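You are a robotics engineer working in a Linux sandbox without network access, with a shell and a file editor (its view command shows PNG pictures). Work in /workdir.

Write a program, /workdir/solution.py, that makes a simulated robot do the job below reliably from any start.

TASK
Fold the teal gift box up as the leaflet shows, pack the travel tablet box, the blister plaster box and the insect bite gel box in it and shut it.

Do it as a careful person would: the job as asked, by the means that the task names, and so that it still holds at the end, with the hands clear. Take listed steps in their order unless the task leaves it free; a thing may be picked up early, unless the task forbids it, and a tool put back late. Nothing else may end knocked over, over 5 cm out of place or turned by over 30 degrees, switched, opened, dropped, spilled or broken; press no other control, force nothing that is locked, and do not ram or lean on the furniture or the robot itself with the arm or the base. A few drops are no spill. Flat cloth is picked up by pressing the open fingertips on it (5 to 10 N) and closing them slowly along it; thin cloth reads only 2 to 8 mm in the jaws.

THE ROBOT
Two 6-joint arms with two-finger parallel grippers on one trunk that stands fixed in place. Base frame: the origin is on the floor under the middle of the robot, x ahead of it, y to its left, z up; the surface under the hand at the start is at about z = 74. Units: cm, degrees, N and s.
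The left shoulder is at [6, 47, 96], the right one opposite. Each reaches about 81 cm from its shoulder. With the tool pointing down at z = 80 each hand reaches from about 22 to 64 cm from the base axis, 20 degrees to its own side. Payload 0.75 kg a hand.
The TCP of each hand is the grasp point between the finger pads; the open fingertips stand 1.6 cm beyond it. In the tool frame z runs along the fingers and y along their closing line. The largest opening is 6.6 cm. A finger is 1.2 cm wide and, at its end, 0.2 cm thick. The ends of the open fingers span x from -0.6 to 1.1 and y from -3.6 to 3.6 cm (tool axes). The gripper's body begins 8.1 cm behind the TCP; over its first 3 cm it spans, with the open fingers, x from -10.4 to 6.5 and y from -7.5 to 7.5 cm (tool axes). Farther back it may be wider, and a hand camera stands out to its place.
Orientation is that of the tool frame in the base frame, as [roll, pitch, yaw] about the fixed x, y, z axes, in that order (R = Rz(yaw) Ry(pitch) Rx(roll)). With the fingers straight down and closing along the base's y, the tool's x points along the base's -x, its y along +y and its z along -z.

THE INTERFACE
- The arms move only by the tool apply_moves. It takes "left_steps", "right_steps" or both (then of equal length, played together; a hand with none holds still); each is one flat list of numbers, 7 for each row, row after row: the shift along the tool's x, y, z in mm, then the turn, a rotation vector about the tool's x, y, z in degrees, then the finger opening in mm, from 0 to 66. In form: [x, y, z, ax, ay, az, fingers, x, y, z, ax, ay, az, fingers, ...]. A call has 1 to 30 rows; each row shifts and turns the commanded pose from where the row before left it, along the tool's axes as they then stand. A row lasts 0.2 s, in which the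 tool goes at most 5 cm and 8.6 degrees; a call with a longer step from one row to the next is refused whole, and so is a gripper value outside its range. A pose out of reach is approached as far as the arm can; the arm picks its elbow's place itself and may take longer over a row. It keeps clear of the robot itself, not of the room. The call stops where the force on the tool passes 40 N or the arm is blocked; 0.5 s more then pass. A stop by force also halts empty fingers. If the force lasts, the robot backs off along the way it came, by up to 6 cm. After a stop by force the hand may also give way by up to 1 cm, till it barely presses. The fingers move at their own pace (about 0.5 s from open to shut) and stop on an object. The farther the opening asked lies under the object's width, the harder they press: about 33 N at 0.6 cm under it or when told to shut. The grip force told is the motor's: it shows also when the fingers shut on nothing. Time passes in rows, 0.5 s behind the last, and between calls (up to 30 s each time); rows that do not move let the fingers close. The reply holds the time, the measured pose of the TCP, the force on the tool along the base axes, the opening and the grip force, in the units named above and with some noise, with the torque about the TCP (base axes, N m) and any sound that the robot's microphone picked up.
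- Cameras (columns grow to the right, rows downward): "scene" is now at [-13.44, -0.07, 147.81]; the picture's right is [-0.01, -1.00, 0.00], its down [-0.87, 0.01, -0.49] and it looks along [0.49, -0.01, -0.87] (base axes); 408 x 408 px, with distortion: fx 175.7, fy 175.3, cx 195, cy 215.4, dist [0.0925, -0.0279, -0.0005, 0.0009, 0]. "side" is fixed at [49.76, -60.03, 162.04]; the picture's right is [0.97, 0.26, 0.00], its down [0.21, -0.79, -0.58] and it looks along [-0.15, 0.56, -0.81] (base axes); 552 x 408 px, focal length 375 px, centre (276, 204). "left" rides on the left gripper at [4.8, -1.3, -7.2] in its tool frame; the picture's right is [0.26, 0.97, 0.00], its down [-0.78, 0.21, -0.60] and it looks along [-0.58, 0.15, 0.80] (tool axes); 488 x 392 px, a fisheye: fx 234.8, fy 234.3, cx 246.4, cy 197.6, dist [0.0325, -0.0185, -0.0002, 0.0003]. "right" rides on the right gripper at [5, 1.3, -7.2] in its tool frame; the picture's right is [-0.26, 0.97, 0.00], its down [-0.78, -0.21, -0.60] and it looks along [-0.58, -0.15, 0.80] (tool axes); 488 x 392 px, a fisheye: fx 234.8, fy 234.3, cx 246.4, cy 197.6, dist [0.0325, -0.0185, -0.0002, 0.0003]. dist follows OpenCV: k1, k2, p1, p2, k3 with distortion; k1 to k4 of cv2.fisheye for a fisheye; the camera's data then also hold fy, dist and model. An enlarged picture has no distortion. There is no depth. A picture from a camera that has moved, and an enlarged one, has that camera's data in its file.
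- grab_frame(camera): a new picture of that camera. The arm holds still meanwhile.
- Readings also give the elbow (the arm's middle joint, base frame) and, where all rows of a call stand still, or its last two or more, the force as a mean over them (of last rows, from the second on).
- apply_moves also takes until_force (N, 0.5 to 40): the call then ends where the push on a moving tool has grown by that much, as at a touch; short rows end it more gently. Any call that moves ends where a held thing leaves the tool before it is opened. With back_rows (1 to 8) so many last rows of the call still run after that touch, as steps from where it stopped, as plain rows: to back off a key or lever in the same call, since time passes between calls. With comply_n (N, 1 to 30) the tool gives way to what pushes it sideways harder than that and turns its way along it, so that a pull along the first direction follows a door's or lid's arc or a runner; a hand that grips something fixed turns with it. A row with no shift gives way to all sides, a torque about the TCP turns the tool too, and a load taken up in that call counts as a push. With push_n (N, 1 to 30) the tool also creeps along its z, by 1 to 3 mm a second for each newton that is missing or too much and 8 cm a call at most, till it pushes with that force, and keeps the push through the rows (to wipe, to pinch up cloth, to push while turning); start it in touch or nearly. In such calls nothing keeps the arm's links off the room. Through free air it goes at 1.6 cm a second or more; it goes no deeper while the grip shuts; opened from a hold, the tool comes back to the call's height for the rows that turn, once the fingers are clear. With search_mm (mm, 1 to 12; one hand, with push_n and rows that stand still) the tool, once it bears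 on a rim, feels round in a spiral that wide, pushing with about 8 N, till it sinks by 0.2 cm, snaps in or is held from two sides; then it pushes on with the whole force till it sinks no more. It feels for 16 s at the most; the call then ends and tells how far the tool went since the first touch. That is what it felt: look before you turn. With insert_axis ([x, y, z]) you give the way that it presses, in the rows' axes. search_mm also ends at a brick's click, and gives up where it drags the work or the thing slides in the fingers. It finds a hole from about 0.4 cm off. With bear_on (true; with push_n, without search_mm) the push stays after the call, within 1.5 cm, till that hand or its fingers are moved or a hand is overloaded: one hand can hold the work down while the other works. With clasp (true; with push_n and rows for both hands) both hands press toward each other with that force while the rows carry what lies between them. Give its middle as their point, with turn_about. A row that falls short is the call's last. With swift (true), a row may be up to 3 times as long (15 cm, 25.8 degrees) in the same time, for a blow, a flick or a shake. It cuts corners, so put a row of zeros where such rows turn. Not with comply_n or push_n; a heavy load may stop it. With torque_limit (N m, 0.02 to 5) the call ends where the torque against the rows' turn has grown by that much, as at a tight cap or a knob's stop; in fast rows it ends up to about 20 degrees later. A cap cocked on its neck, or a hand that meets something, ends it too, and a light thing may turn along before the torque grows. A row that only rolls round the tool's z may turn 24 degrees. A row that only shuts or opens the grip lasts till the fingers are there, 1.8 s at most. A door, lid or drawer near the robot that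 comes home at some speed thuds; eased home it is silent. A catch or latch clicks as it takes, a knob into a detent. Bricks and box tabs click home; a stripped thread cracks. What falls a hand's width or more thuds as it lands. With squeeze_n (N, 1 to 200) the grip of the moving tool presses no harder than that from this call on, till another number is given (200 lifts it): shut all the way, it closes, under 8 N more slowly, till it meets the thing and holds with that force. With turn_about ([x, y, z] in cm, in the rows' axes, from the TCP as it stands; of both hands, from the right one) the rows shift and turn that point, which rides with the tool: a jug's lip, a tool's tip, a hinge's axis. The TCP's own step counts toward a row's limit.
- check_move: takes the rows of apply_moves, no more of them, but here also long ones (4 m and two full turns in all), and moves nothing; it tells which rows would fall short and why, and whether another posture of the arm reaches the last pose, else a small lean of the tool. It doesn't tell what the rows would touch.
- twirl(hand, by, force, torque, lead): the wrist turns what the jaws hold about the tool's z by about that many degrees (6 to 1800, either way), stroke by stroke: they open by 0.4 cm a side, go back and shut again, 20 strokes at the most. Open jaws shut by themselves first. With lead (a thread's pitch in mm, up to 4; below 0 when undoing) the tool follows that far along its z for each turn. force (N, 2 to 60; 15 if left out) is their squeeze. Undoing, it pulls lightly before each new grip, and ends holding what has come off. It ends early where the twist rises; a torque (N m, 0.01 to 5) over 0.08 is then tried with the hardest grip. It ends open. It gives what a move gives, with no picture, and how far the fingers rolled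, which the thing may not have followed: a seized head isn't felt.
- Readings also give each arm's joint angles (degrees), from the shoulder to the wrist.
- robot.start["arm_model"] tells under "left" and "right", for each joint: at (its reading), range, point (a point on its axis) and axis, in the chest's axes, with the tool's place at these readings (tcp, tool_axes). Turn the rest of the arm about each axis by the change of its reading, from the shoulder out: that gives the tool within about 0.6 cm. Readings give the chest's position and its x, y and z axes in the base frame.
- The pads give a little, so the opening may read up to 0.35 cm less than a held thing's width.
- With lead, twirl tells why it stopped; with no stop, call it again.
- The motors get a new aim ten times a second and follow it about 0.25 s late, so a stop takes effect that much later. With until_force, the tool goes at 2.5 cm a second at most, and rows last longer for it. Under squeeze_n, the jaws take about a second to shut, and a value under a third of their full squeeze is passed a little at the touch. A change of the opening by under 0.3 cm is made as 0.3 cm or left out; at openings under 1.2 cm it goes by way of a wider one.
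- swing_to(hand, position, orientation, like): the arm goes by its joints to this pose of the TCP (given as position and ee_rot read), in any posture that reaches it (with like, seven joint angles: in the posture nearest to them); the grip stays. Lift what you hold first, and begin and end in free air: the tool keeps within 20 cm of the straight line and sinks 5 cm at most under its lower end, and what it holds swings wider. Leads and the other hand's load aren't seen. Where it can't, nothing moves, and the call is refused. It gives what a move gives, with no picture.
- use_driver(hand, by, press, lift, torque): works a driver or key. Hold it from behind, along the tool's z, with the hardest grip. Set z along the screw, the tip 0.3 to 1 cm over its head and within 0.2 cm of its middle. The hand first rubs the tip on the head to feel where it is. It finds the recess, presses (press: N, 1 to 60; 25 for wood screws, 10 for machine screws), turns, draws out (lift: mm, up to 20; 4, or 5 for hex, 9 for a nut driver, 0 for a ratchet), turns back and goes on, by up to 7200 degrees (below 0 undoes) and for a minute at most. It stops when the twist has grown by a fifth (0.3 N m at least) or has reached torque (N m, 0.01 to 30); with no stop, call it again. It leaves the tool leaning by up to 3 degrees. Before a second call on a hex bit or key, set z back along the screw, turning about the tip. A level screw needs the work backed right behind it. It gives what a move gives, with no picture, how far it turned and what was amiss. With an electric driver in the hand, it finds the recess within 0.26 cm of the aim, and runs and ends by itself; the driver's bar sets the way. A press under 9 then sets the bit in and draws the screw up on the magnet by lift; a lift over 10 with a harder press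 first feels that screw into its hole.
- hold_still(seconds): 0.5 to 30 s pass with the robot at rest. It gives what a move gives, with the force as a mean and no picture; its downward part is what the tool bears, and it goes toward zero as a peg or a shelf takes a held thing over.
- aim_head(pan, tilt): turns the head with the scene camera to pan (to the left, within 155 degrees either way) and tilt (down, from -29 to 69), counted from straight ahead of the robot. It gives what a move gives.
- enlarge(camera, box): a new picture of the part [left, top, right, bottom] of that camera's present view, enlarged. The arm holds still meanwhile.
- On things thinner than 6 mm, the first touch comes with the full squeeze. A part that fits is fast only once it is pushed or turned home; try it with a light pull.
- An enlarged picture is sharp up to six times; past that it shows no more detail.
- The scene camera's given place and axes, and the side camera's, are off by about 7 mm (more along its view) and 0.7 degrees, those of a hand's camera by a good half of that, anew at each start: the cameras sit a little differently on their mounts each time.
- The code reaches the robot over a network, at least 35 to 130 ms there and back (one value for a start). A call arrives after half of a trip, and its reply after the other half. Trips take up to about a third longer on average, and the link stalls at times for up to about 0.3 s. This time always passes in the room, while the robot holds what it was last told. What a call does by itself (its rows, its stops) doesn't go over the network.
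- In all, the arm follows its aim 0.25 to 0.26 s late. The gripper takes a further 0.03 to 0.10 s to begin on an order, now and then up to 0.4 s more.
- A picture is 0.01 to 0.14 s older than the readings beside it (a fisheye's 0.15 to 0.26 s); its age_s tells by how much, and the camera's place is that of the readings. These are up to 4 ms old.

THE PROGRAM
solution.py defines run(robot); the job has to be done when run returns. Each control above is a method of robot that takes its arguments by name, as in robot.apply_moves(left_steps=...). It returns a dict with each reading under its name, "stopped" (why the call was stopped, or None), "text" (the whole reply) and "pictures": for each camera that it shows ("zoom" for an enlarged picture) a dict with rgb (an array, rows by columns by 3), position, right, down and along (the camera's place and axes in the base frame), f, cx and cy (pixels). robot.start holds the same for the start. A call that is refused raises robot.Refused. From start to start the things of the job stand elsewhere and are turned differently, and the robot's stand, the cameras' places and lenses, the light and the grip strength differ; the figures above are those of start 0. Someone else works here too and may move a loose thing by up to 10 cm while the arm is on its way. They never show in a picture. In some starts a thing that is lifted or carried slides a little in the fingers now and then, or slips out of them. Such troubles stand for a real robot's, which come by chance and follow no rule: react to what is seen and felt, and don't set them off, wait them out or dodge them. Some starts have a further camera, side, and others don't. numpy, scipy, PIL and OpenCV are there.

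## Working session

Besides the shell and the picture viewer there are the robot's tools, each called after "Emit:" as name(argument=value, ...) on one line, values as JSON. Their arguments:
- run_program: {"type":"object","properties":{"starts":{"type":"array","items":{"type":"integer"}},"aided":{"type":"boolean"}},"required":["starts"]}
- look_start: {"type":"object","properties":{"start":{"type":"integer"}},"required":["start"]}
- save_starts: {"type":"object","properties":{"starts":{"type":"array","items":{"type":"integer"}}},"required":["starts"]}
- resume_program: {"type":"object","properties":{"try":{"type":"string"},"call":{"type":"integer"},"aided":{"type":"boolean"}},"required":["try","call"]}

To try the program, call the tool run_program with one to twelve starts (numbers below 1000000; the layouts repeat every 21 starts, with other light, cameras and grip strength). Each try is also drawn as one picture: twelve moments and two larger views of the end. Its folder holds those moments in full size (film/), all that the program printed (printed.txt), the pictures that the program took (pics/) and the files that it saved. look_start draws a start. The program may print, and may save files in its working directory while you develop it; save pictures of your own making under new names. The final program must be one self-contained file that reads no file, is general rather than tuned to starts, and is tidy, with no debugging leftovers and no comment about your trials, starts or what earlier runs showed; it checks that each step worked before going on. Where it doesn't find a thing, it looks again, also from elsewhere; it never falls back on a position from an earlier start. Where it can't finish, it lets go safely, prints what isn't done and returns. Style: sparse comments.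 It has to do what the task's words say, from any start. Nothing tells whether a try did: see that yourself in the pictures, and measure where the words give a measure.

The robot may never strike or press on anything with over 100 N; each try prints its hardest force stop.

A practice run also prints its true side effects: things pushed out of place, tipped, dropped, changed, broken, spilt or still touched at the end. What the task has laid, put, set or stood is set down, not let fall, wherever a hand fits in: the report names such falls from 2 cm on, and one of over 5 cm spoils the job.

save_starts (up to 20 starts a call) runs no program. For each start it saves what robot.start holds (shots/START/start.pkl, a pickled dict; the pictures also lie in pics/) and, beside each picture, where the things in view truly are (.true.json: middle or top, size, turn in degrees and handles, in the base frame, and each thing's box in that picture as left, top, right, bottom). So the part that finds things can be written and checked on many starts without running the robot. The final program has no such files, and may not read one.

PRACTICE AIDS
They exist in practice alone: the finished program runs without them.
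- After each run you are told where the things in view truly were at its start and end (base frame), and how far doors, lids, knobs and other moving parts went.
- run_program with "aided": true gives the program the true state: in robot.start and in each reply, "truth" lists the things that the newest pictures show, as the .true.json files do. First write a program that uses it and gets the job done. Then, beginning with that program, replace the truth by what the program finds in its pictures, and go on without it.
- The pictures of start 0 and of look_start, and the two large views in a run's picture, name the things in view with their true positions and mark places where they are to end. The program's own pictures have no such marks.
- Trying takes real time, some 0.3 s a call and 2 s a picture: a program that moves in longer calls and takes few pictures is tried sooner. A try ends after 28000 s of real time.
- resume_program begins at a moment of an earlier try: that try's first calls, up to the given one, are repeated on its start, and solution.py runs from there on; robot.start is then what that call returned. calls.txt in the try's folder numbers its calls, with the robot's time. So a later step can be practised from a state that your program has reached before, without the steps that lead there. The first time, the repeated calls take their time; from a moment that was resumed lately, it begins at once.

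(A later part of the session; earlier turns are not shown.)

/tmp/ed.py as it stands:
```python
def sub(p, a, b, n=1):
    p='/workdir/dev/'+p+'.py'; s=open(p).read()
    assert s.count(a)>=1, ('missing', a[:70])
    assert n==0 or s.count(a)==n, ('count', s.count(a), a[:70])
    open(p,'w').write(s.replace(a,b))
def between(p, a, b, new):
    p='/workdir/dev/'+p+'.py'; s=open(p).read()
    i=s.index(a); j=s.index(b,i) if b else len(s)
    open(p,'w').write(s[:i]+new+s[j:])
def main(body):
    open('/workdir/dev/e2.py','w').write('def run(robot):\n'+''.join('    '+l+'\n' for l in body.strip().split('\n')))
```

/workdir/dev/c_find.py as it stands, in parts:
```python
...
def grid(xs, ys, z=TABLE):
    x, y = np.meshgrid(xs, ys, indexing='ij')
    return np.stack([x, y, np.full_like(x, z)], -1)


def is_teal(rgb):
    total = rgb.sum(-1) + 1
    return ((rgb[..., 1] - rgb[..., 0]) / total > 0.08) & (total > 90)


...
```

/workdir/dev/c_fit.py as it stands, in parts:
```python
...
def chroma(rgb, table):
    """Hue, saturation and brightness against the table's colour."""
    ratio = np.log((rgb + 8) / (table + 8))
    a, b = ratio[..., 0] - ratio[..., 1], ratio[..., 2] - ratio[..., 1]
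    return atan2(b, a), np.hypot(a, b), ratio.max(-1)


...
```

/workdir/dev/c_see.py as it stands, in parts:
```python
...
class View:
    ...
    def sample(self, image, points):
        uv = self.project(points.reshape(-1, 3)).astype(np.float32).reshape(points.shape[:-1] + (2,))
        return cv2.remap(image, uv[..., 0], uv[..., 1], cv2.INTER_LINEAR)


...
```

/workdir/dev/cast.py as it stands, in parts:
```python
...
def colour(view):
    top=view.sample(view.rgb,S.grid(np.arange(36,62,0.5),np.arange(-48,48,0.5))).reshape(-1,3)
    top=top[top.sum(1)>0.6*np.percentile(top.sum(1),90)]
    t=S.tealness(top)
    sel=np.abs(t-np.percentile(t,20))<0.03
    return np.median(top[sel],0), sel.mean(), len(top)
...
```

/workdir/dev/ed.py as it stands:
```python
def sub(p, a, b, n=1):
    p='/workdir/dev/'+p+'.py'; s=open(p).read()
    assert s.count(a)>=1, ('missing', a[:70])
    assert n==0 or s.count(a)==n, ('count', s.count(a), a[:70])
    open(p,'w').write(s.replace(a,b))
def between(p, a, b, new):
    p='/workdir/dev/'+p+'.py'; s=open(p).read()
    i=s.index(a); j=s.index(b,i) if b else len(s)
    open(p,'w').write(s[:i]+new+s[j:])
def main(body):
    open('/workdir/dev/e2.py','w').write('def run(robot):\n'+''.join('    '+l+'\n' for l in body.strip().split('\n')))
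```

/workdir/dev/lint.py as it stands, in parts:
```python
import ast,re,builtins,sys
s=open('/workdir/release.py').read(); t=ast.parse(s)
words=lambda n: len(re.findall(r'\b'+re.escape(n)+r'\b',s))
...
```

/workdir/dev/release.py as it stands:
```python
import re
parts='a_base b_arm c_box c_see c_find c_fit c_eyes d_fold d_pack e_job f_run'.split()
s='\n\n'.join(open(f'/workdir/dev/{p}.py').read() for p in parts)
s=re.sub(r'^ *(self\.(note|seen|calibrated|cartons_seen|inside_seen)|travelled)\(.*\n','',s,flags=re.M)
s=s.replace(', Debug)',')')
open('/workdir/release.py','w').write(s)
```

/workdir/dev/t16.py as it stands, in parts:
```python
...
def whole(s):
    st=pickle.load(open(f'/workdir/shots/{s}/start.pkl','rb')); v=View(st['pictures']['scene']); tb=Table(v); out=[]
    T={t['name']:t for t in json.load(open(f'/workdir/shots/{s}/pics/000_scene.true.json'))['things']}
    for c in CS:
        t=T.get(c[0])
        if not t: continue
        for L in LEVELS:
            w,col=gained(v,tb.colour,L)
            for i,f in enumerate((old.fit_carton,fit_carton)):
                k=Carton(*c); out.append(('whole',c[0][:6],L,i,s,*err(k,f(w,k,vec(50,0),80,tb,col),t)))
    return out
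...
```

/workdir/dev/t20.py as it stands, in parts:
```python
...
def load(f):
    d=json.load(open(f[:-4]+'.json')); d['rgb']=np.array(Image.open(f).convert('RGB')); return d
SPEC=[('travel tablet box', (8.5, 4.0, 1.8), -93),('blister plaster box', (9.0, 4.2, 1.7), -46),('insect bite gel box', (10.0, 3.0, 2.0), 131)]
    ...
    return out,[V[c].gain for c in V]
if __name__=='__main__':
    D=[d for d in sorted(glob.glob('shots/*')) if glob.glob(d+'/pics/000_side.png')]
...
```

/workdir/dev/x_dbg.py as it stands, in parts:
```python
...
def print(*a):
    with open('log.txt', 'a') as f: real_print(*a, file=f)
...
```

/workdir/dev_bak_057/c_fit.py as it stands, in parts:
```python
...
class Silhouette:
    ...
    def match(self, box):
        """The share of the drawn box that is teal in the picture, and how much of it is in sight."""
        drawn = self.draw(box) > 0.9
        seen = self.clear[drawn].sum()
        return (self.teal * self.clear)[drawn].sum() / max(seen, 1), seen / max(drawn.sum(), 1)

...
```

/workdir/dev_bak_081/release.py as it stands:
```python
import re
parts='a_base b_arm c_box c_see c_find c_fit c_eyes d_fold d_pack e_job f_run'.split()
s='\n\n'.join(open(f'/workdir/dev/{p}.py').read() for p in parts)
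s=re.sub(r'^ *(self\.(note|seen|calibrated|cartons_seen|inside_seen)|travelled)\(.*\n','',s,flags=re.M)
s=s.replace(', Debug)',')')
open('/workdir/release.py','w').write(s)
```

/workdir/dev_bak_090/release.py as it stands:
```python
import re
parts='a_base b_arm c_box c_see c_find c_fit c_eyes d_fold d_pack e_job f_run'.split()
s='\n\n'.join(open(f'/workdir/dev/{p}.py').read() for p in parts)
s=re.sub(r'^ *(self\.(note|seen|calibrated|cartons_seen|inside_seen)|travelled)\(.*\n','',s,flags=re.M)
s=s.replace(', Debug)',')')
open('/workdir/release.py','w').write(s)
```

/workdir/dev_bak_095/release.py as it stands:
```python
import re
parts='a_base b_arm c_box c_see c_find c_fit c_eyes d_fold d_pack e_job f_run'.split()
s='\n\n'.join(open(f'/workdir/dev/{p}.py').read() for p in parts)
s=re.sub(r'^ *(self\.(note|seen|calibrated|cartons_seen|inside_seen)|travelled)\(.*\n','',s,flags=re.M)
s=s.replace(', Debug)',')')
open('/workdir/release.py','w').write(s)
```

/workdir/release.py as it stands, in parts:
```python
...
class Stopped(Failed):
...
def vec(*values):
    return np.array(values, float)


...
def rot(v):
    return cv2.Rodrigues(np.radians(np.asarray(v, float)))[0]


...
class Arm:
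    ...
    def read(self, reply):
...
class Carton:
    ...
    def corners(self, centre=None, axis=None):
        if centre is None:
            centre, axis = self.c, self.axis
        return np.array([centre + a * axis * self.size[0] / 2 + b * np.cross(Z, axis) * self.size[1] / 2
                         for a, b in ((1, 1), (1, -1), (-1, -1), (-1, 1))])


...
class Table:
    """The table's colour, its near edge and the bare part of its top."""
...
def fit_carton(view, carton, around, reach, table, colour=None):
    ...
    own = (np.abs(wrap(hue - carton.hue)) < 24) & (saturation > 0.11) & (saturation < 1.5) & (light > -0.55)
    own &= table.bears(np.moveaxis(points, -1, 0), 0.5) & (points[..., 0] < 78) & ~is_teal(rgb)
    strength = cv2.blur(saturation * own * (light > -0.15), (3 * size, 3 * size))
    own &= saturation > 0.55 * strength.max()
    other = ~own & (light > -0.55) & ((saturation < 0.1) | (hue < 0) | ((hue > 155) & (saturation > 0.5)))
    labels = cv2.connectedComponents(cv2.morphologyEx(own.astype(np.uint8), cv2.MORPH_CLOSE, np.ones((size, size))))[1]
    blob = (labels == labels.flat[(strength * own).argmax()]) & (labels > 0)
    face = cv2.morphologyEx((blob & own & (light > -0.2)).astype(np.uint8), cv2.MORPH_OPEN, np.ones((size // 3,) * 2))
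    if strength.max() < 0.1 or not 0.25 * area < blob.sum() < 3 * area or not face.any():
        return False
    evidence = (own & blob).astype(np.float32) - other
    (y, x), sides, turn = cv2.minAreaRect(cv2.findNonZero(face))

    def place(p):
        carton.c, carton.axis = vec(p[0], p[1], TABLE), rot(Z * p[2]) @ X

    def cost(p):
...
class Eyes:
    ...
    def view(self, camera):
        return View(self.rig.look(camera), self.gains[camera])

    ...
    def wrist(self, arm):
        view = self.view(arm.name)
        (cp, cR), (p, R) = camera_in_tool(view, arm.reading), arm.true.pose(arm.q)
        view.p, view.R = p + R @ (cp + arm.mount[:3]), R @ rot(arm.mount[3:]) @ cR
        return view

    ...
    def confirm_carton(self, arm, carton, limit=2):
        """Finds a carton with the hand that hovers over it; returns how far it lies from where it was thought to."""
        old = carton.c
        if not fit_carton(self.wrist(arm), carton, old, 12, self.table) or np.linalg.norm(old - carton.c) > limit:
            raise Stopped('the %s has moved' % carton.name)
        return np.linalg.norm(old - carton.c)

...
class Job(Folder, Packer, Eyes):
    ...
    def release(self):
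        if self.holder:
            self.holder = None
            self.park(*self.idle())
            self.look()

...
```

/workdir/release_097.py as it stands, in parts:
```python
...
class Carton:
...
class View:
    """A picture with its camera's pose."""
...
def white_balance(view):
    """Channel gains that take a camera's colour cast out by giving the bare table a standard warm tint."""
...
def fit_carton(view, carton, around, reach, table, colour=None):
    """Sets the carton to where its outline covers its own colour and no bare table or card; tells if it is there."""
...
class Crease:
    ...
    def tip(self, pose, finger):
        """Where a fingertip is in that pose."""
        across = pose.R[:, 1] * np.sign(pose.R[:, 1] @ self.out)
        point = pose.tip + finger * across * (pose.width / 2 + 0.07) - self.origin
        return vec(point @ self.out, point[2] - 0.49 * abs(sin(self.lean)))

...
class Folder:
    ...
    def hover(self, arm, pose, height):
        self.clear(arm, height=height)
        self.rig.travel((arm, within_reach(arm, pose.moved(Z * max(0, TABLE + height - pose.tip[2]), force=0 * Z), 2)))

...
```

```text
start 5092: the program ran to its end; ended at 1116 s after 566 calls; force stops 1, the hardest at 40 N; side effects: none; picture: runs/102_start5092/film.png
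truly, at the start (base frame, cm): teal gift box middle [48.0, -17.0, 74.1], turned -4.0 degrees; travel tablet box middle [30.6, 6.5, 74.9], turned -72.0 degrees; teal gift box inside top [48.0, -16.9, 74.3], turned -4.0 degrees; blister plaster box middle [54.9, 25.5, 74.8], turned -36.0 degrees; insect bite gel box middle [42.1, -48.4, 75.0], turned -82.0 degrees; teal gift box left lid wing middle [39.3, 3.5, 74.1], turned to 0.0 degrees (shut 90.0, open 0.0); teal gift box left back ear middle [37.7, -6.3, 74.1], turned to 0.0 degrees (shut 90.0, open 0.0); teal gift box lid flap middle [49.9, 11.6, 74.1], turned to 0.0 degrees (shut 90.0, open 0.0); teal gift box left front ear middle [36.3, -26.5, 74.1], turned to -0.0 degrees (shut 90.0, open 0.0); teal gift box lid middle [49.3, 2.5, 74.1], turned to 0.0 degrees (shut 90.0, open 0.0); teal gift box left side middle [37.0, -16.3, 74.1], turned to 0.0 degrees (shut 90.0, open 0.0); teal gift box front wall middle [47.3, -27.1, 74.1], turned to -0.0 degrees (shut 90.0, open 0.0); teal gift box wall top middle [47.1, -29.8, 74.1], turned to -0.0 degrees (shut 90.0, open 0.0); teal gift box back wall middle [48.7, -7.0, 74.1], turned to -0.0 degrees (shut 90.0, open 0.0); teal gift box inner wall middle [47.0, -32.5, 74.1], turned to 0.0 degrees (shut 90.0, open 0.0); teal gift box right lid wing middle [59.4, 2.2, 74.1], turned to 0.0 degrees (shut 90.0, open 0.0)
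truly, at the end (base frame, cm): teal gift box middle [42.4, -2.5, 74.1], turned 2.0 degrees; travel tablet box middle [39.0, -2.1, 75.2], turned -88.0 degrees; teal gift box inside top [42.4, -2.3, 74.3], turned 2.0 degrees; blister plaster box middle [65.2, 36.0, 74.8], turned 7.0 degrees; insect bite gel box middle [42.1, -48.4, 75.0], turned -82.0 degrees; teal gift box lid flap middle [41.7, 22.1, 85.6], turned to 50.6 degrees (shut 90.0, open 0.0); teal gift box left lid wing middle [34.0, 14.7, 81.8], turned to 99.1 degrees (shut 90.0, open 0.0); teal gift box lid middle [41.9, 15.6, 80.1], turned to 0.1 degrees (shut 90.0, open 0.0); teal gift box right lid wing middle [49.9, 15.2, 81.8], turned to 94.7 degrees (shut 90.0, open 0.0); teal gift box wall top middle [42.7, -9.8, 78.9], turned to 91.4 degrees (shut 90.0, open 0.0); teal gift box left front ear middle [37.0, -10.0, 76.5], turned to 89.6 degrees (shut 90.0, open 0.0); teal gift box front wall middle [42.7, -10.1, 76.6], turned to 89.4 degrees (shut 90.0, open 0.0); teal gift box inner wall middle [42.7, -9.4, 76.6], turned to 87.8 degrees (shut 90.0, open 0.0); teal gift box right front ear middle [48.4, -9.6, 76.6], turned to 89.6 degrees (shut 90.0, open 0.0); teal gift box back wall middle [42.1, 7.3, 75.4], turned to 29.8 degrees (shut 90.0, open 0.0); teal gift box left back ear middle [36.3, 4.6, 76.5], turned to 91.4 degrees (shut 90.0, open 0.0)
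truly, parts that move: teal gift box left lid wing turns from 90 (shut) to 0 (open) degrees: 0 at the start, 0 to 172 on the way, 99.1 at the end; teal gift box left back ear turns from 90 (shut) to 0 (open) degrees: 0 at the start, -69.3 to 170.4 on the way, 91.4 at the end; teal gift box lid flap turns from 90 (shut) to 0 (open) degrees: 0 at the start, -26.8 to 104.1 on the way, 50.6 at the end; teal gift box left front ear turns from 90 (shut) to 0 (open) degrees: -0 at the start, -69.4 to 162 on the way, 89.6 at the end; teal gift box lid turns from 90 (shut) to 0 (open) degrees: 0 at the start, -8.3 to 0.7 on the way, 0.1 at the end; teal gift box left side turns from 90 (shut) to 0 (open) degrees: 0 at the start, 0 to 158.3 on the way, 90.2 at the end; teal gift box front wall turns from 90 (shut) to 0 (open) degrees: -0 at the start, -0.1 to 90.5 on the way, 89.4 at the end; teal gift box wall top turns from 90 (shut) to 0 (open) degrees: -0 at the start, -0.1 to 97.5 on the way, 91.4 at the end
Trouble in moving the blister plaster box aside: the blister plaster box has moved
Trouble in moving the blister plaster box aside: the blister plaster box has moved
Trouble in moving the blister plaster box aside: the blister plaster box has moved
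Trouble in rolling the front wall into its slots: stopped in row 2 (right hand): the force on the tool passed its limit at 40 N (the readings are from after the stop); the commanded pose is now the measured one
Trouble in packing the blister plaster box: the blister plaster box has moved
Trouble in packing the blister plaster box: the blister plaster box has moved
Trouble in packing the blister plaster box: the blister plaster box has moved
Trouble in packing the blister plaster box: the blister plaster box has moved
Trouble in packing the blister plaster box: the blister plaster box has moved
Trouble in packing the blister plaster box: the blister plaster box has moved
Trouble in packing the blister plaster box: the blister plaster box has moved
Trouble in packing the blister plaster box: the blister plaster box has moved
Gave up at: packing the blister plaster box. Not done: packing the cartons, shutting the lid.
```

```bash
cd /workdir && cmp solution.py release_097.py && ls runs/102_start5092/pics/*_left.png | xargs -n1 basename | tr '\n' ' '; python3 - <<'E'
import glob, cv2, numpy as np
fs=sorted(glob.glob('/workdir/runs/102_start5092/pics/*_left.png'))
zs=sorted(glob.glob('/workdir/runs/102_start5092/pics/*_zoom.png'))
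pick=fs[7:13]+fs[-5:]+zs[-1:]
ims=[]
for f in pick:
    im=cv2.resize(cv2.imread(f),(400,320)); cv2.putText(im,f.split('/')[-1][:-4],(4,18),0,0.6,(0,0,255),2); ims.append(im)
cv2.imwrite('/workdir/m5092.png',np.vstack([np.hstack(ims[i:i+4]) for i in (0,4,8)]))
E
```

```text
000_left.png 009_left.png 014_left.png 018_left.png 022_left.png 027_left.png 032_left.png 070_left.png 091_left.png 100_left.png 108_left.png 117_left.png 200_left.png 535_left.png 560_left.png 568_left.png 577_left.png 585_left.png 593_left.png 601_left.png 610_left.png 618_left.png 
```

View /workdir/m5092.png

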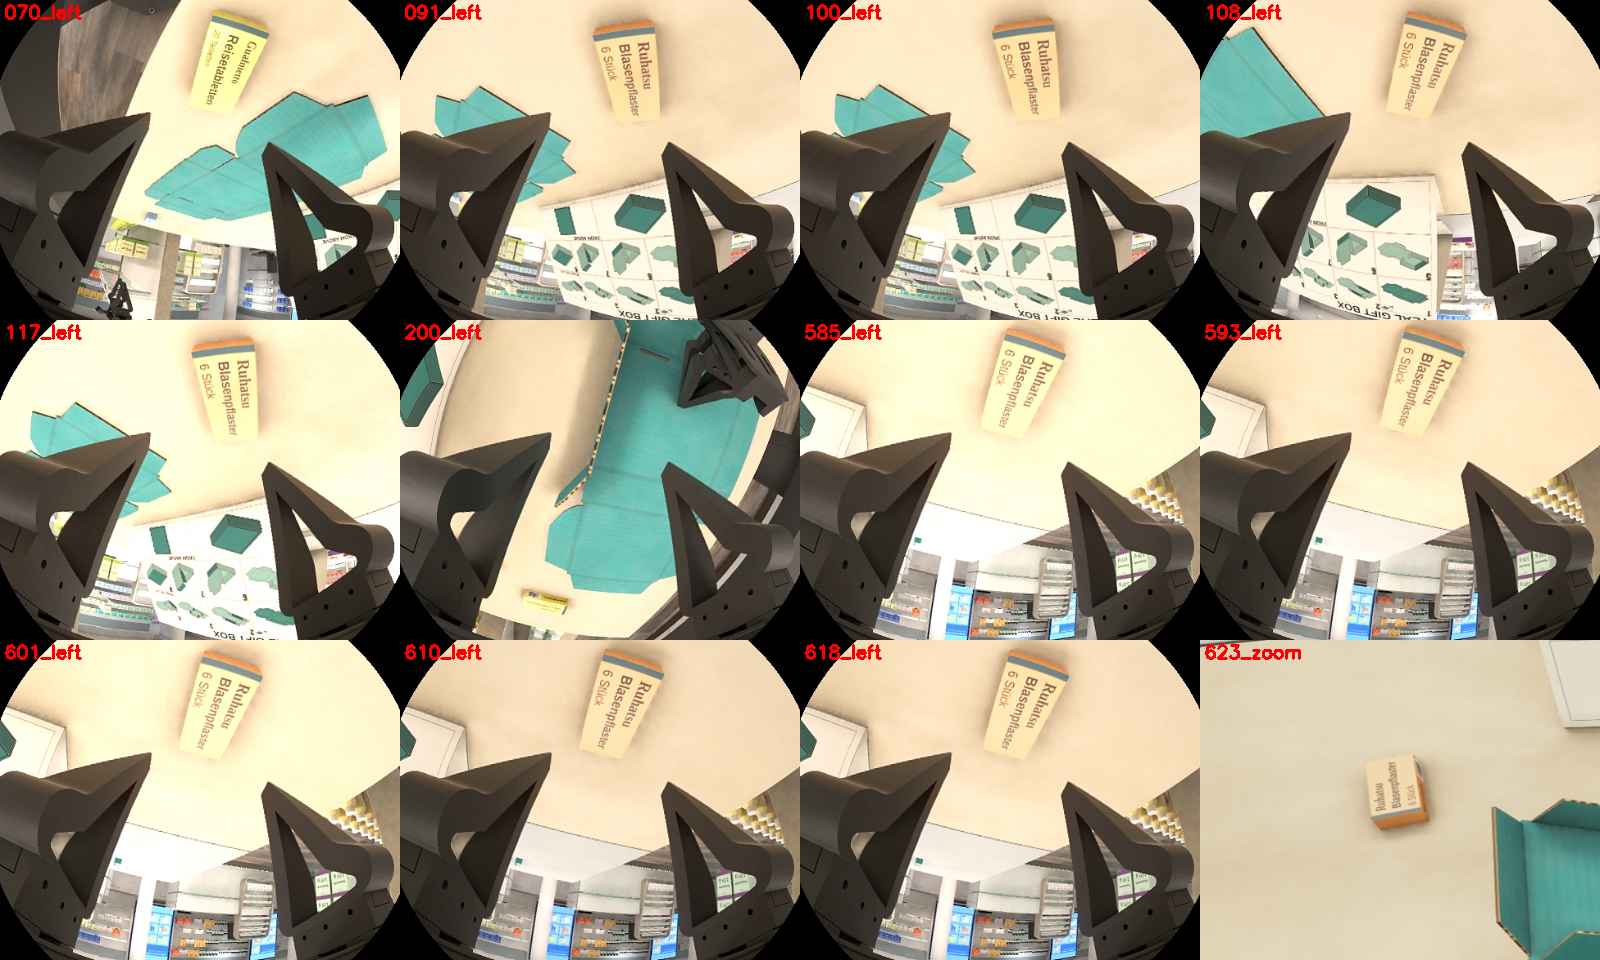

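```bash
cd /workdir && cat > dev/t21.py <<'E'
# collect wrist hover pictures of cartons
import numpy as np, glob, json, sys, pickle, cv2
from PIL import Image
from multiprocessing import Pool
sys.path.insert(0,'/workdir')
import release_097 as S
from t20 import load, SPEC
class T:
    def bears(s,p,m): return np.ones(np.shape(p[0]),bool)
def one(d):
    out=[]
    for cam in ('left','right'):
        fs=sorted(glob.glob(f'{d}/pics/*_{cam}.png'))
        if len(fs)<8 or '000_' not in fs[0]: continue
        try: g=S.white_balance(S.View(load(fs[0])))
        except Exception: continue
        for f in fs[7:]:
            v=S.View(load(f),g)
            # tool frame from nominal camera mount
            s=1 if cam=='left' else -1
            C=np.array([[0.26*s,0.97,0],[-0.78,0.21*s,-0.6],[-0.58,0.15*s,0.8]]).T; u,_,w=np.linalg.svd(C); C=u@w
            R=v.R@C.T; tip=v.p-R@np.array([4.9,-1.3*s,-7.2])+R@S.TIP
            if not 80<tip[2]<84: continue
            r=[]
            for sp in SPEC:
                c=S.Carton(*sp); ok=S.fit_carton(v,c,tip,12,T())
                r.append((c.c,c.axis) if ok and np.linalg.norm((c.c-tip)[:2])<3.5 else None)
            out.append((f,g,tip,R[:,0],r))
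    return out
if __name__=='__main__':
    D=[d for d in sorted(glob.glob('runs/*')) if int(d[5:8])>=70 and len(glob.glob(d+'/pics/*_zoom.png'))>35]
    with Pool(4) as P: res=sum(P.map(one,D),[])
    pickle.dump(res,open('/tmp/hover.pkl','wb'))
    print(len(D),len(res),[sum(r[4][i] is not None for r in res) for i in range(3)])
    bad=[r for r in res if not any(r[4])]; print(len(bad),' '.join(b[0][5:].replace('/pics','')[:-4] for b in bad))
E
nproc; time python3 dev/t21.py
```

```text
2
95 539 [175, 172, 174]
18 078_start1024/576_left 078_start1024/586_left 078_start1024/596_left 078_start1024/606_left 078_start1024/616_left 078_start1024/626_left 078_start1024/636_left 102_start5092/091_left 102_start5092/100_left 102_start5092/108_left 102_start5092/560_left 102_start5092/568_left 102_start5092/577_left 102_start5092/585_left 102_start5092/593_left 102_start5092/601_left 102_start5092/610_left 102_start5092/618_left
real	0m34.922s
user	1m1.888s
sys	0m1.490s
```

```bash
cd /workdir && python3 - <<'E'
import sys; sys.path.insert(0,'/workdir/dev')
from t21 import *
d='runs/102_start5092/pics/'
for n,pts in (('585_left',{'top':(250,130),'top2':(285,60),'table':(150,100),'table2':(360,120),'near':(212,90),'side':(280,16),'near2':(310,90)}),('610_left',{'top':(250,130),'table':(150,100),'table2':(360,120),'near':(212,90),'side':(280,16)}),('623_zoom',{'top':(205,155),'top2':(178,165),'table':(100,100),'side':(205,233)})):
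    im=load(d+n+'.png')['rgb']; print(n,{k:im[y-1:y+2,x-1:x+2].reshape(-1,3).mean(0).round().astype(int).tolist() for k,(x,y) in pts.items()})
E
```

```text
585_left {'top': [247, 237, 189], 'top2': [254, 254, 197], 'table': [255, 255, 224], 'table2': [255, 255, 217], 'near': [255, 235, 191], 'side': [205, 165, 126], 'near2': [255, 224, 183]}
610_left {'top': [255, 232, 183], 'table': [251, 227, 195], 'table2': [251, 227, 192], 'near': [233, 204, 165], 'side': [177, 145, 114]}
623_zoom {'top': [240, 217, 176], 'top2': [240, 216, 175], 'table': [226, 215, 186], 'side': [171, 108, 56]}
```

```bash
cd /workdir && cat > dev/t22.py <<'E'
import sys; sys.path.insert(0,'/workdir/dev')
from t21 import *
res=pickle.load(open('/tmp/hover.pkl','rb'))
want=['1024/pics/576','5092/pics/091','5092/pics/117','5092/pics/560','5092/pics/585','5092/pics/610']
cols=[]
for w in want:
    f,g,tip,ax,r=next(x for x in res if w in x[0])
    v=S.View(load(f),g); pts=S.grid(*(c+np.arange(-12,12,0.1) for c in tip[:2]),75.7); rgb=v.sample(v.rgb,pts)
    lit=(rgb.max(-1)>0.5*np.percentile(rgb.max(-1),90))&~S.is_teal(rgb)
    h,s,l=S.chroma(rgb,np.median(rgb[lit],0))
    cols.append(np.vstack([rgb[...,::-1].clip(0,255).astype(np.uint8),cv2.applyColorMap(np.uint8((s/0.3).clip(0,1)*255),cv2.COLORMAP_JET),cv2.applyColorMap(np.uint8(((l+0.2)/0.3).clip(0,1)*255),cv2.COLORMAP_JET)]))
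cv2.imwrite('m.png',np.hstack(cols))
E
python3 dev/t22.py
```

```text
(no output)
```

View /workdir/m.png

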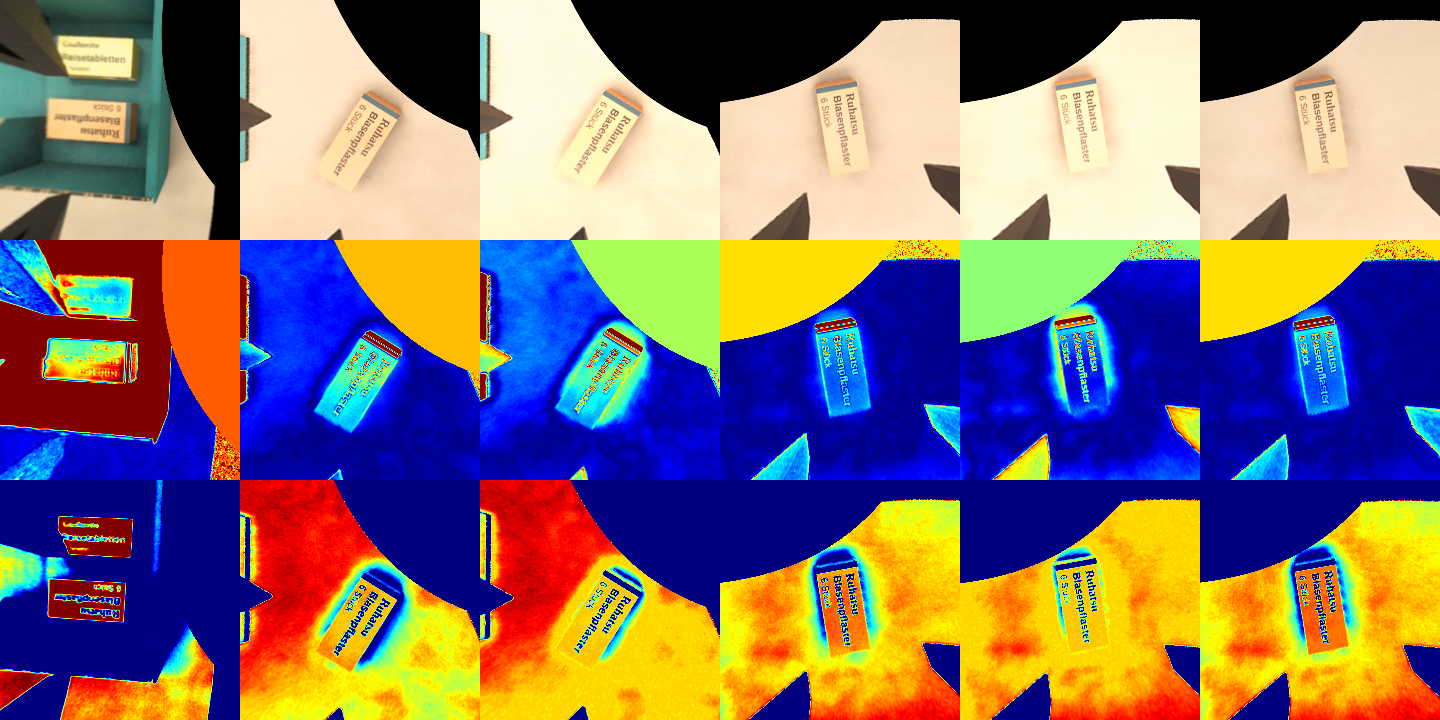

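```bash
cd /workdir && cat > /tmp/e.py <<'E'
import sys; sys.path.insert(0,'/workdir/dev')
from ed import *
p='/workdir/dev/c_fit.py'; s=open(p).read()
if 'def trace_carton' in s: s=s[:s.index('def trace_carton')]
s=s.rstrip('\n')+'''


def trace_carton(view, carton):
    """Finds a carton near its place by the edges of its top alone, for where the light hides its colour."""
    step, reach, found = 0.1, 30, []
    a, b = np.int32(np.round(carton.size[:2] / 2 / step))
    spots = grid(*(step * np.arange(-half - reach, half + reach + 1) for half in (a, b)), carton.size[2])
    for R in (rot(Z * turn) for turn in range(0, 180, 2)):
        top = cv2.GaussianBlur(np.log(view.sample(view.rgb, spots @ R.T + carton.c) + 8), (0, 0), 1.2)
        ends, sides = (np.linalg.norm(cv2.blur(np.gradient(top, axis=axis).clip(-0.02, 0.02), size), axis=-1)
                       for axis, size in enumerate([(2 * b - 5, 1), (1, a - 5)]))
        edges = [np.roll(ends, s * a, 0) for s in (-1, 1)]
        edges += [np.roll(sides, (s * a // 2, t * b), (0, 1)) for s in (-1, 1) for t in (-1, 1)]
        _, score, _, (j, i) = cv2.minMaxLoc(1 / np.mean(1 / (np.array(edges) + 1e-4), 0)[a:-a, b:-b])
        found.append((score, carton.c + R @ vec(i - reach, j - reach, 0) * step, R @ X))
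    score, centre, axis = max(found, key=lambda match: match[0])
    carton.score = score
    if score > 0.0:
        carton.c, carton.axis = centre, axis
    return score > 0.0
'''
open(p,'w').write(s)
E
python3 /tmp/e.py && python3 dev/release.py && cat > dev/t23.py <<'E'
import sys,time; sys.path.insert(0,'/workdir/dev')
from t21 import *
import release as N
cv2.setNumThreads(1)
res=pickle.load(open('/tmp/hover.pkl','rb'))
def one(x):
    f,g,tip,ax,r=x; v=N.View(load(f),g)
    i=next((i for i in range(3) if r[i] is not None),1)
    c=N.Carton(*SPEC[i]); c.c=N.vec(*tip[:2],74); N.trace_carton(v,c); sc=c.score
    e=[np.nan]*3
    if r[i] is not None:
        a=r[i][1]*np.sign(r[i][1]@ax); d=c.c-r[i][0]; e=[d@a,d@np.cross(N.Z,a),np.degrees(np.arcsin(np.cross(a,c.axis*np.sign(c.axis@a))[2]))]
    pose=(c.c.copy(),c.axis.copy())
    rng=np.random.default_rng(len(f)+int(tip[0]*100))
    c.c=c.c+N.rot(N.Z*rng.uniform(0,360))@N.X*rng.uniform(5.5,10); N.trace_carton(v,c)
    return i,sc,c.score,*e,pose
if __name__=='__main__':
    t=time.time()
    with Pool(2) as P: o=P.map(one,res)
    pickle.dump(o,open('/tmp/trace.pkl','wb'))
    A=np.array([x[:6] for x in o]); np.set_printoptions(precision=4,suppress=True,linewidth=170); print((time.time()-t)/len(o))
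    q=[0,1,5,50,95,99,100]
    for i in range(3):
        B=A[(A[:,0]==i)&~np.isnan(A[:,3])]
        print(i,len(B)); [print('  ',n,np.percentile(B[:,k],q)) for k,n in enumerate(['','score','false','along','across','turn']) if k]
    print(A[np.isnan(A[:,3]),1])
E
python3 dev/t23.py
```

```text
0.20291518236135508
0 175
   score [0.0271 0.0289 0.0301 0.032  0.0334 0.0341 0.0342]
   false [0.0006 0.0006 0.0045 0.009  0.0186 0.0244 0.0254]
   along [-1.0975 -0.9207 -0.6301  0.0338  0.3942  0.4612  0.5675]
   across [-0.2442 -0.2135 -0.1835 -0.0366  0.186   0.2541  0.3051]
   turn [-3.71   -2.4648 -1.3483  0.1953  1.8946  3.1127  4.2268]
1 172
   score [0.0181 0.0185 0.0245 0.0301 0.0322 0.0329 0.033 ]
   false [0.0005 0.0006 0.0046 0.0083 0.0155 0.0201 0.0268]
   along [-2.9594 -1.7208 -0.3122 -0.0561  0.3691  0.6025  1.3188]
   across [-0.509  -0.3629 -0.2008 -0.0057  0.2895  0.624   1.3061]
   turn [-20.798  -18.6536  -3.661    0.0316   1.6909   4.4438   8.2029]
2 174
   score [0.0219 0.0235 0.0264 0.0313 0.0333 0.0338 0.0339]
   false [0.0003 0.0005 0.0034 0.0089 0.0132 0.0152 0.0217]
   along [-0.8318 -0.8017 -0.2906  0.0262  0.5607  0.7883  1.0671]
   across [-0.1262 -0.0996 -0.0533  0.0155  0.1629  0.2097  0.3528]
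   turn [-1.9968 -1.8849 -1.6087 -0.3637  1.7019  2.5401  4.4543]
[0.0315 0.0251 0.0254 0.029  0.0253 0.0257 0.0258 0.025  0.0257 0.0278 0.0265 0.0243 0.0257 0.0225 0.0251 0.0225 0.0273 0.0272]
```

```bash
cd /workdir && cat > dev/t24.py <<'E'
import sys; sys.path.insert(0,'/workdir/dev')
from t21 import *
res=pickle.load(open('/tmp/hover.pkl','rb')); o=pickle.load(open('/tmp/trace.pkl','rb'))
A=np.array([x[:6] for x in o]); bad=np.nan_to_num(np.abs(A[:,3])+2*np.abs(A[:,4])+np.abs(A[:,5])/5,nan=-1)
idx=list(np.argsort(-bad)[:14])+list(np.argsort(A[:,1])[:3])+list(np.where(bad<0)[0][[0,1,3,7,10,13,16]])
ims=[]
for k in idx:
    f,g,tip,ax,r=res[k]; i=int(A[k,0]); c=S.Carton(*SPEC[i])
    v=S.View(load(f),g); pts=S.grid(*(x+np.arange(-8,8,0.09) for x in tip[:2]),74+c.size[2]); im=np.ascontiguousarray(v.sample(v.rgb,pts)[...,::-1].clip(0,255).astype(np.uint8))
    for pose,col in ((r[i],(0,0,255)),(o[k][6],(255,0,0))):
        if pose is not None: cv2.polylines(im,[np.int32(np.round((c.corners(*pose)-pts[0,0])[:,1::-1]/0.09))],True,col,1)
    cv2.putText(im,f'{A[k,1]:.3f} '+f.split('/')[1][9:],(2,12),0,0.45,(0,160,0),1); ims.append(im)
cv2.imwrite('m.png',np.vstack([np.hstack(ims[i:i+8]) for i in (0,8,16)]))
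E
python3 dev/t24.py
```

```text
(no output)
```

View /workdir/m.png

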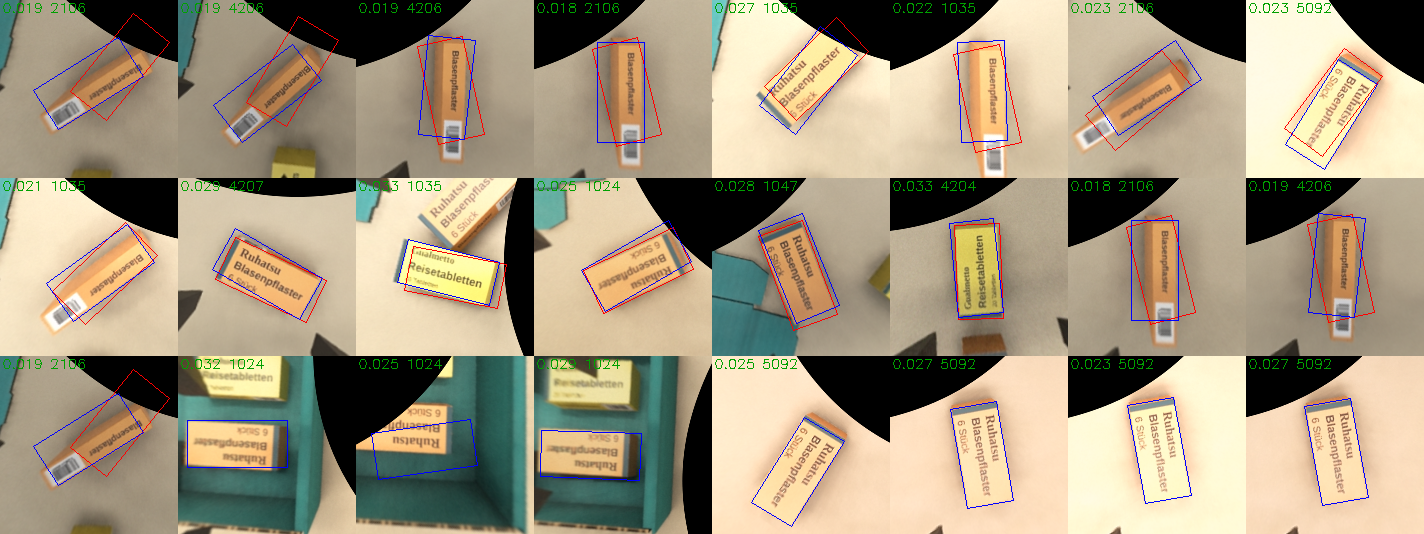

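```bash
cd /workdir && cat > /tmp/e.py <<'E'
import sys; sys.path.insert(0,'/workdir/dev')
from ed import *
sub('c_fit','''    carton.score = score
    if score > 0.0:
        carton.c, carton.axis = centre, axis
    return score > 0.0
''','''    if score < 0.018:
        return False
    carton.c, carton.axis = centre, axis
    return True
''')
sub('c_eyes','''        old = carton.c
        if not fit_carton(self.wrist(arm), carton, old, 12, self.table) or np.linalg.norm(old - carton.c) > limit:
''','''        old, view = carton.c, self.wrist(arm)
        if not (fit_carton(view, carton, old, 12, self.table) or trace_carton(view, carton)):
            raise Stopped('the %s is not seen under the hand' % carton.name)
        if np.linalg.norm(old - carton.c) > limit:
''')
E
python3 /tmp/e.py && python3 dev/release.py && python3 dev/lint.py && cat > dev/t25.py <<'E'
import sys; sys.path.insert(0,'/workdir/dev')
from t20 import *
import cv2, types
src=open('/workdir/release.py').read().replace("    if strength.max() < 0.1 or not","    carton.m = (round(float(strength.max()),2), round(float(blob.sum()/area),2), round(float(face.sum()/area),2))\n    if strength.max() < 0.1 or not")
N=types.ModuleType('N'); exec(src,N.__dict__)
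o=[]
for d in sorted(glob.glob('shots/*')):
    p=load(d+'/pics/000_scene.png'); v=N.View(p,N.white_balance(N.View(p))); t=N.Table(v)
    T={x['name']:x for x in json.load(open(d+'/pics/000_scene.true.json'))['things']}[SPEC[1][0]]
    c=N.Carton(*SPEC[1]); ok=N.fit_carton(v,c,N.vec(50,0),80,t,t.colour)
    l,u,r,b=T['box']; x,y=(l+r)//2,(u+b)//2
    o.append((bool(ok),c.m,d[6:],cv2.resize(p['rgb'][y-20:y+20,x-20:x+20,::-1],(160,160),interpolation=cv2.INTER_CUBIC)))
o.sort(key=lambda x:x[:2])
for x in o[:16]: print(x[:3],int(x[2])%21); cv2.putText(x[3],x[2],(2,14),0,0.5,(0,0,255),1)
cv2.imwrite('m.png',np.vstack([np.hstack([x[3] for x in o[i:i+8]]) for i in (0,8)]))
E
python3 dev/t25.py
```

```text
undefined set()
attr never read set()
self attr undefined set()
longest 127Traceback (most recent call last):
  File "/workdir/dev/t25.py", line 11, in <module>
    l,u,r,b=T['box']; x,y=(l+r)//2,(u+b)//2
            ~^^^^^^^
KeyError: 'box'
```

View /workdir/m.png

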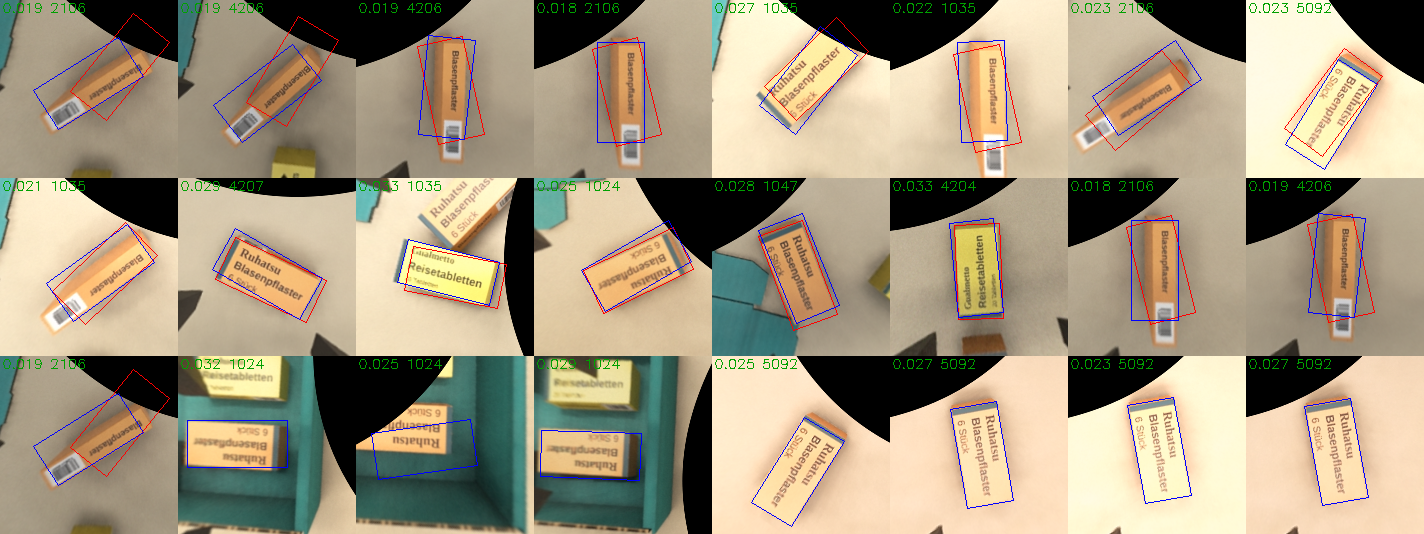

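```bash
cd /workdir && sed -i "s|l,u,r,b=T\['box'\]; x,y=(l+r)//2,(u+b)//2|x,y=np.int32(v.project(np.array([T['centre']]))[0])|" dev/t25.py && python3 dev/t25.py
```

```text
(False, (0.0, 0.0, 0.0), '5014') 16
(False, (0.0, 0.0, 0.0), '5056') 16
(False, (0.05, 0.22, 0.08), '1024') 16
(False, (0.08, 0.22, 0.11), '1022') 14
(False, (0.09, 0.71, 0.38), '1043') 14
(False, (0.09, 0.96, 0.41), '5047') 7
(False, (0.1, 0.24, 0.12), '5012') 14
(True, (0.1, 0.37, 0.22), '5005') 7
(True, (0.11, 0.38, 0.27), '5085') 3
(True, (0.13, 0.29, 0.2), '5003') 5
(True, (0.15, 0.81, 0.48), '1015') 7
(True, (0.15, 1.16, 0.76), '5092') 10
(True, (0.17, 0.62, 0.43), '1054') 4
(True, (0.17, 1.05, 0.94), '3') 3
(True, (0.18, 0.51, 0.36), '5086') 4
(True, (0.18, 0.86, 0.46), '14') 14
```

View /workdir/m.png

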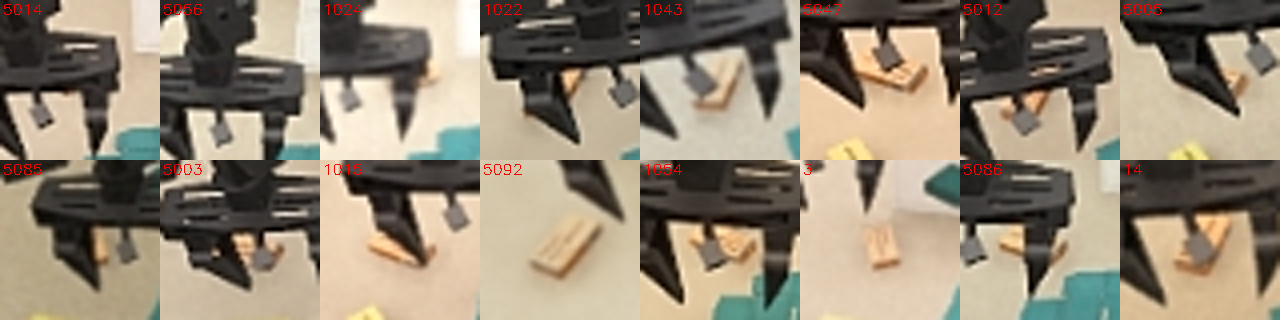

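```bash
cd /workdir && cp release.py solution.py && cp release.py release_103.py && rm -rf dev_bak_103 && cp -r dev dev_bak_103 && python3 -c "import solution"
```

```text
(no output)
```

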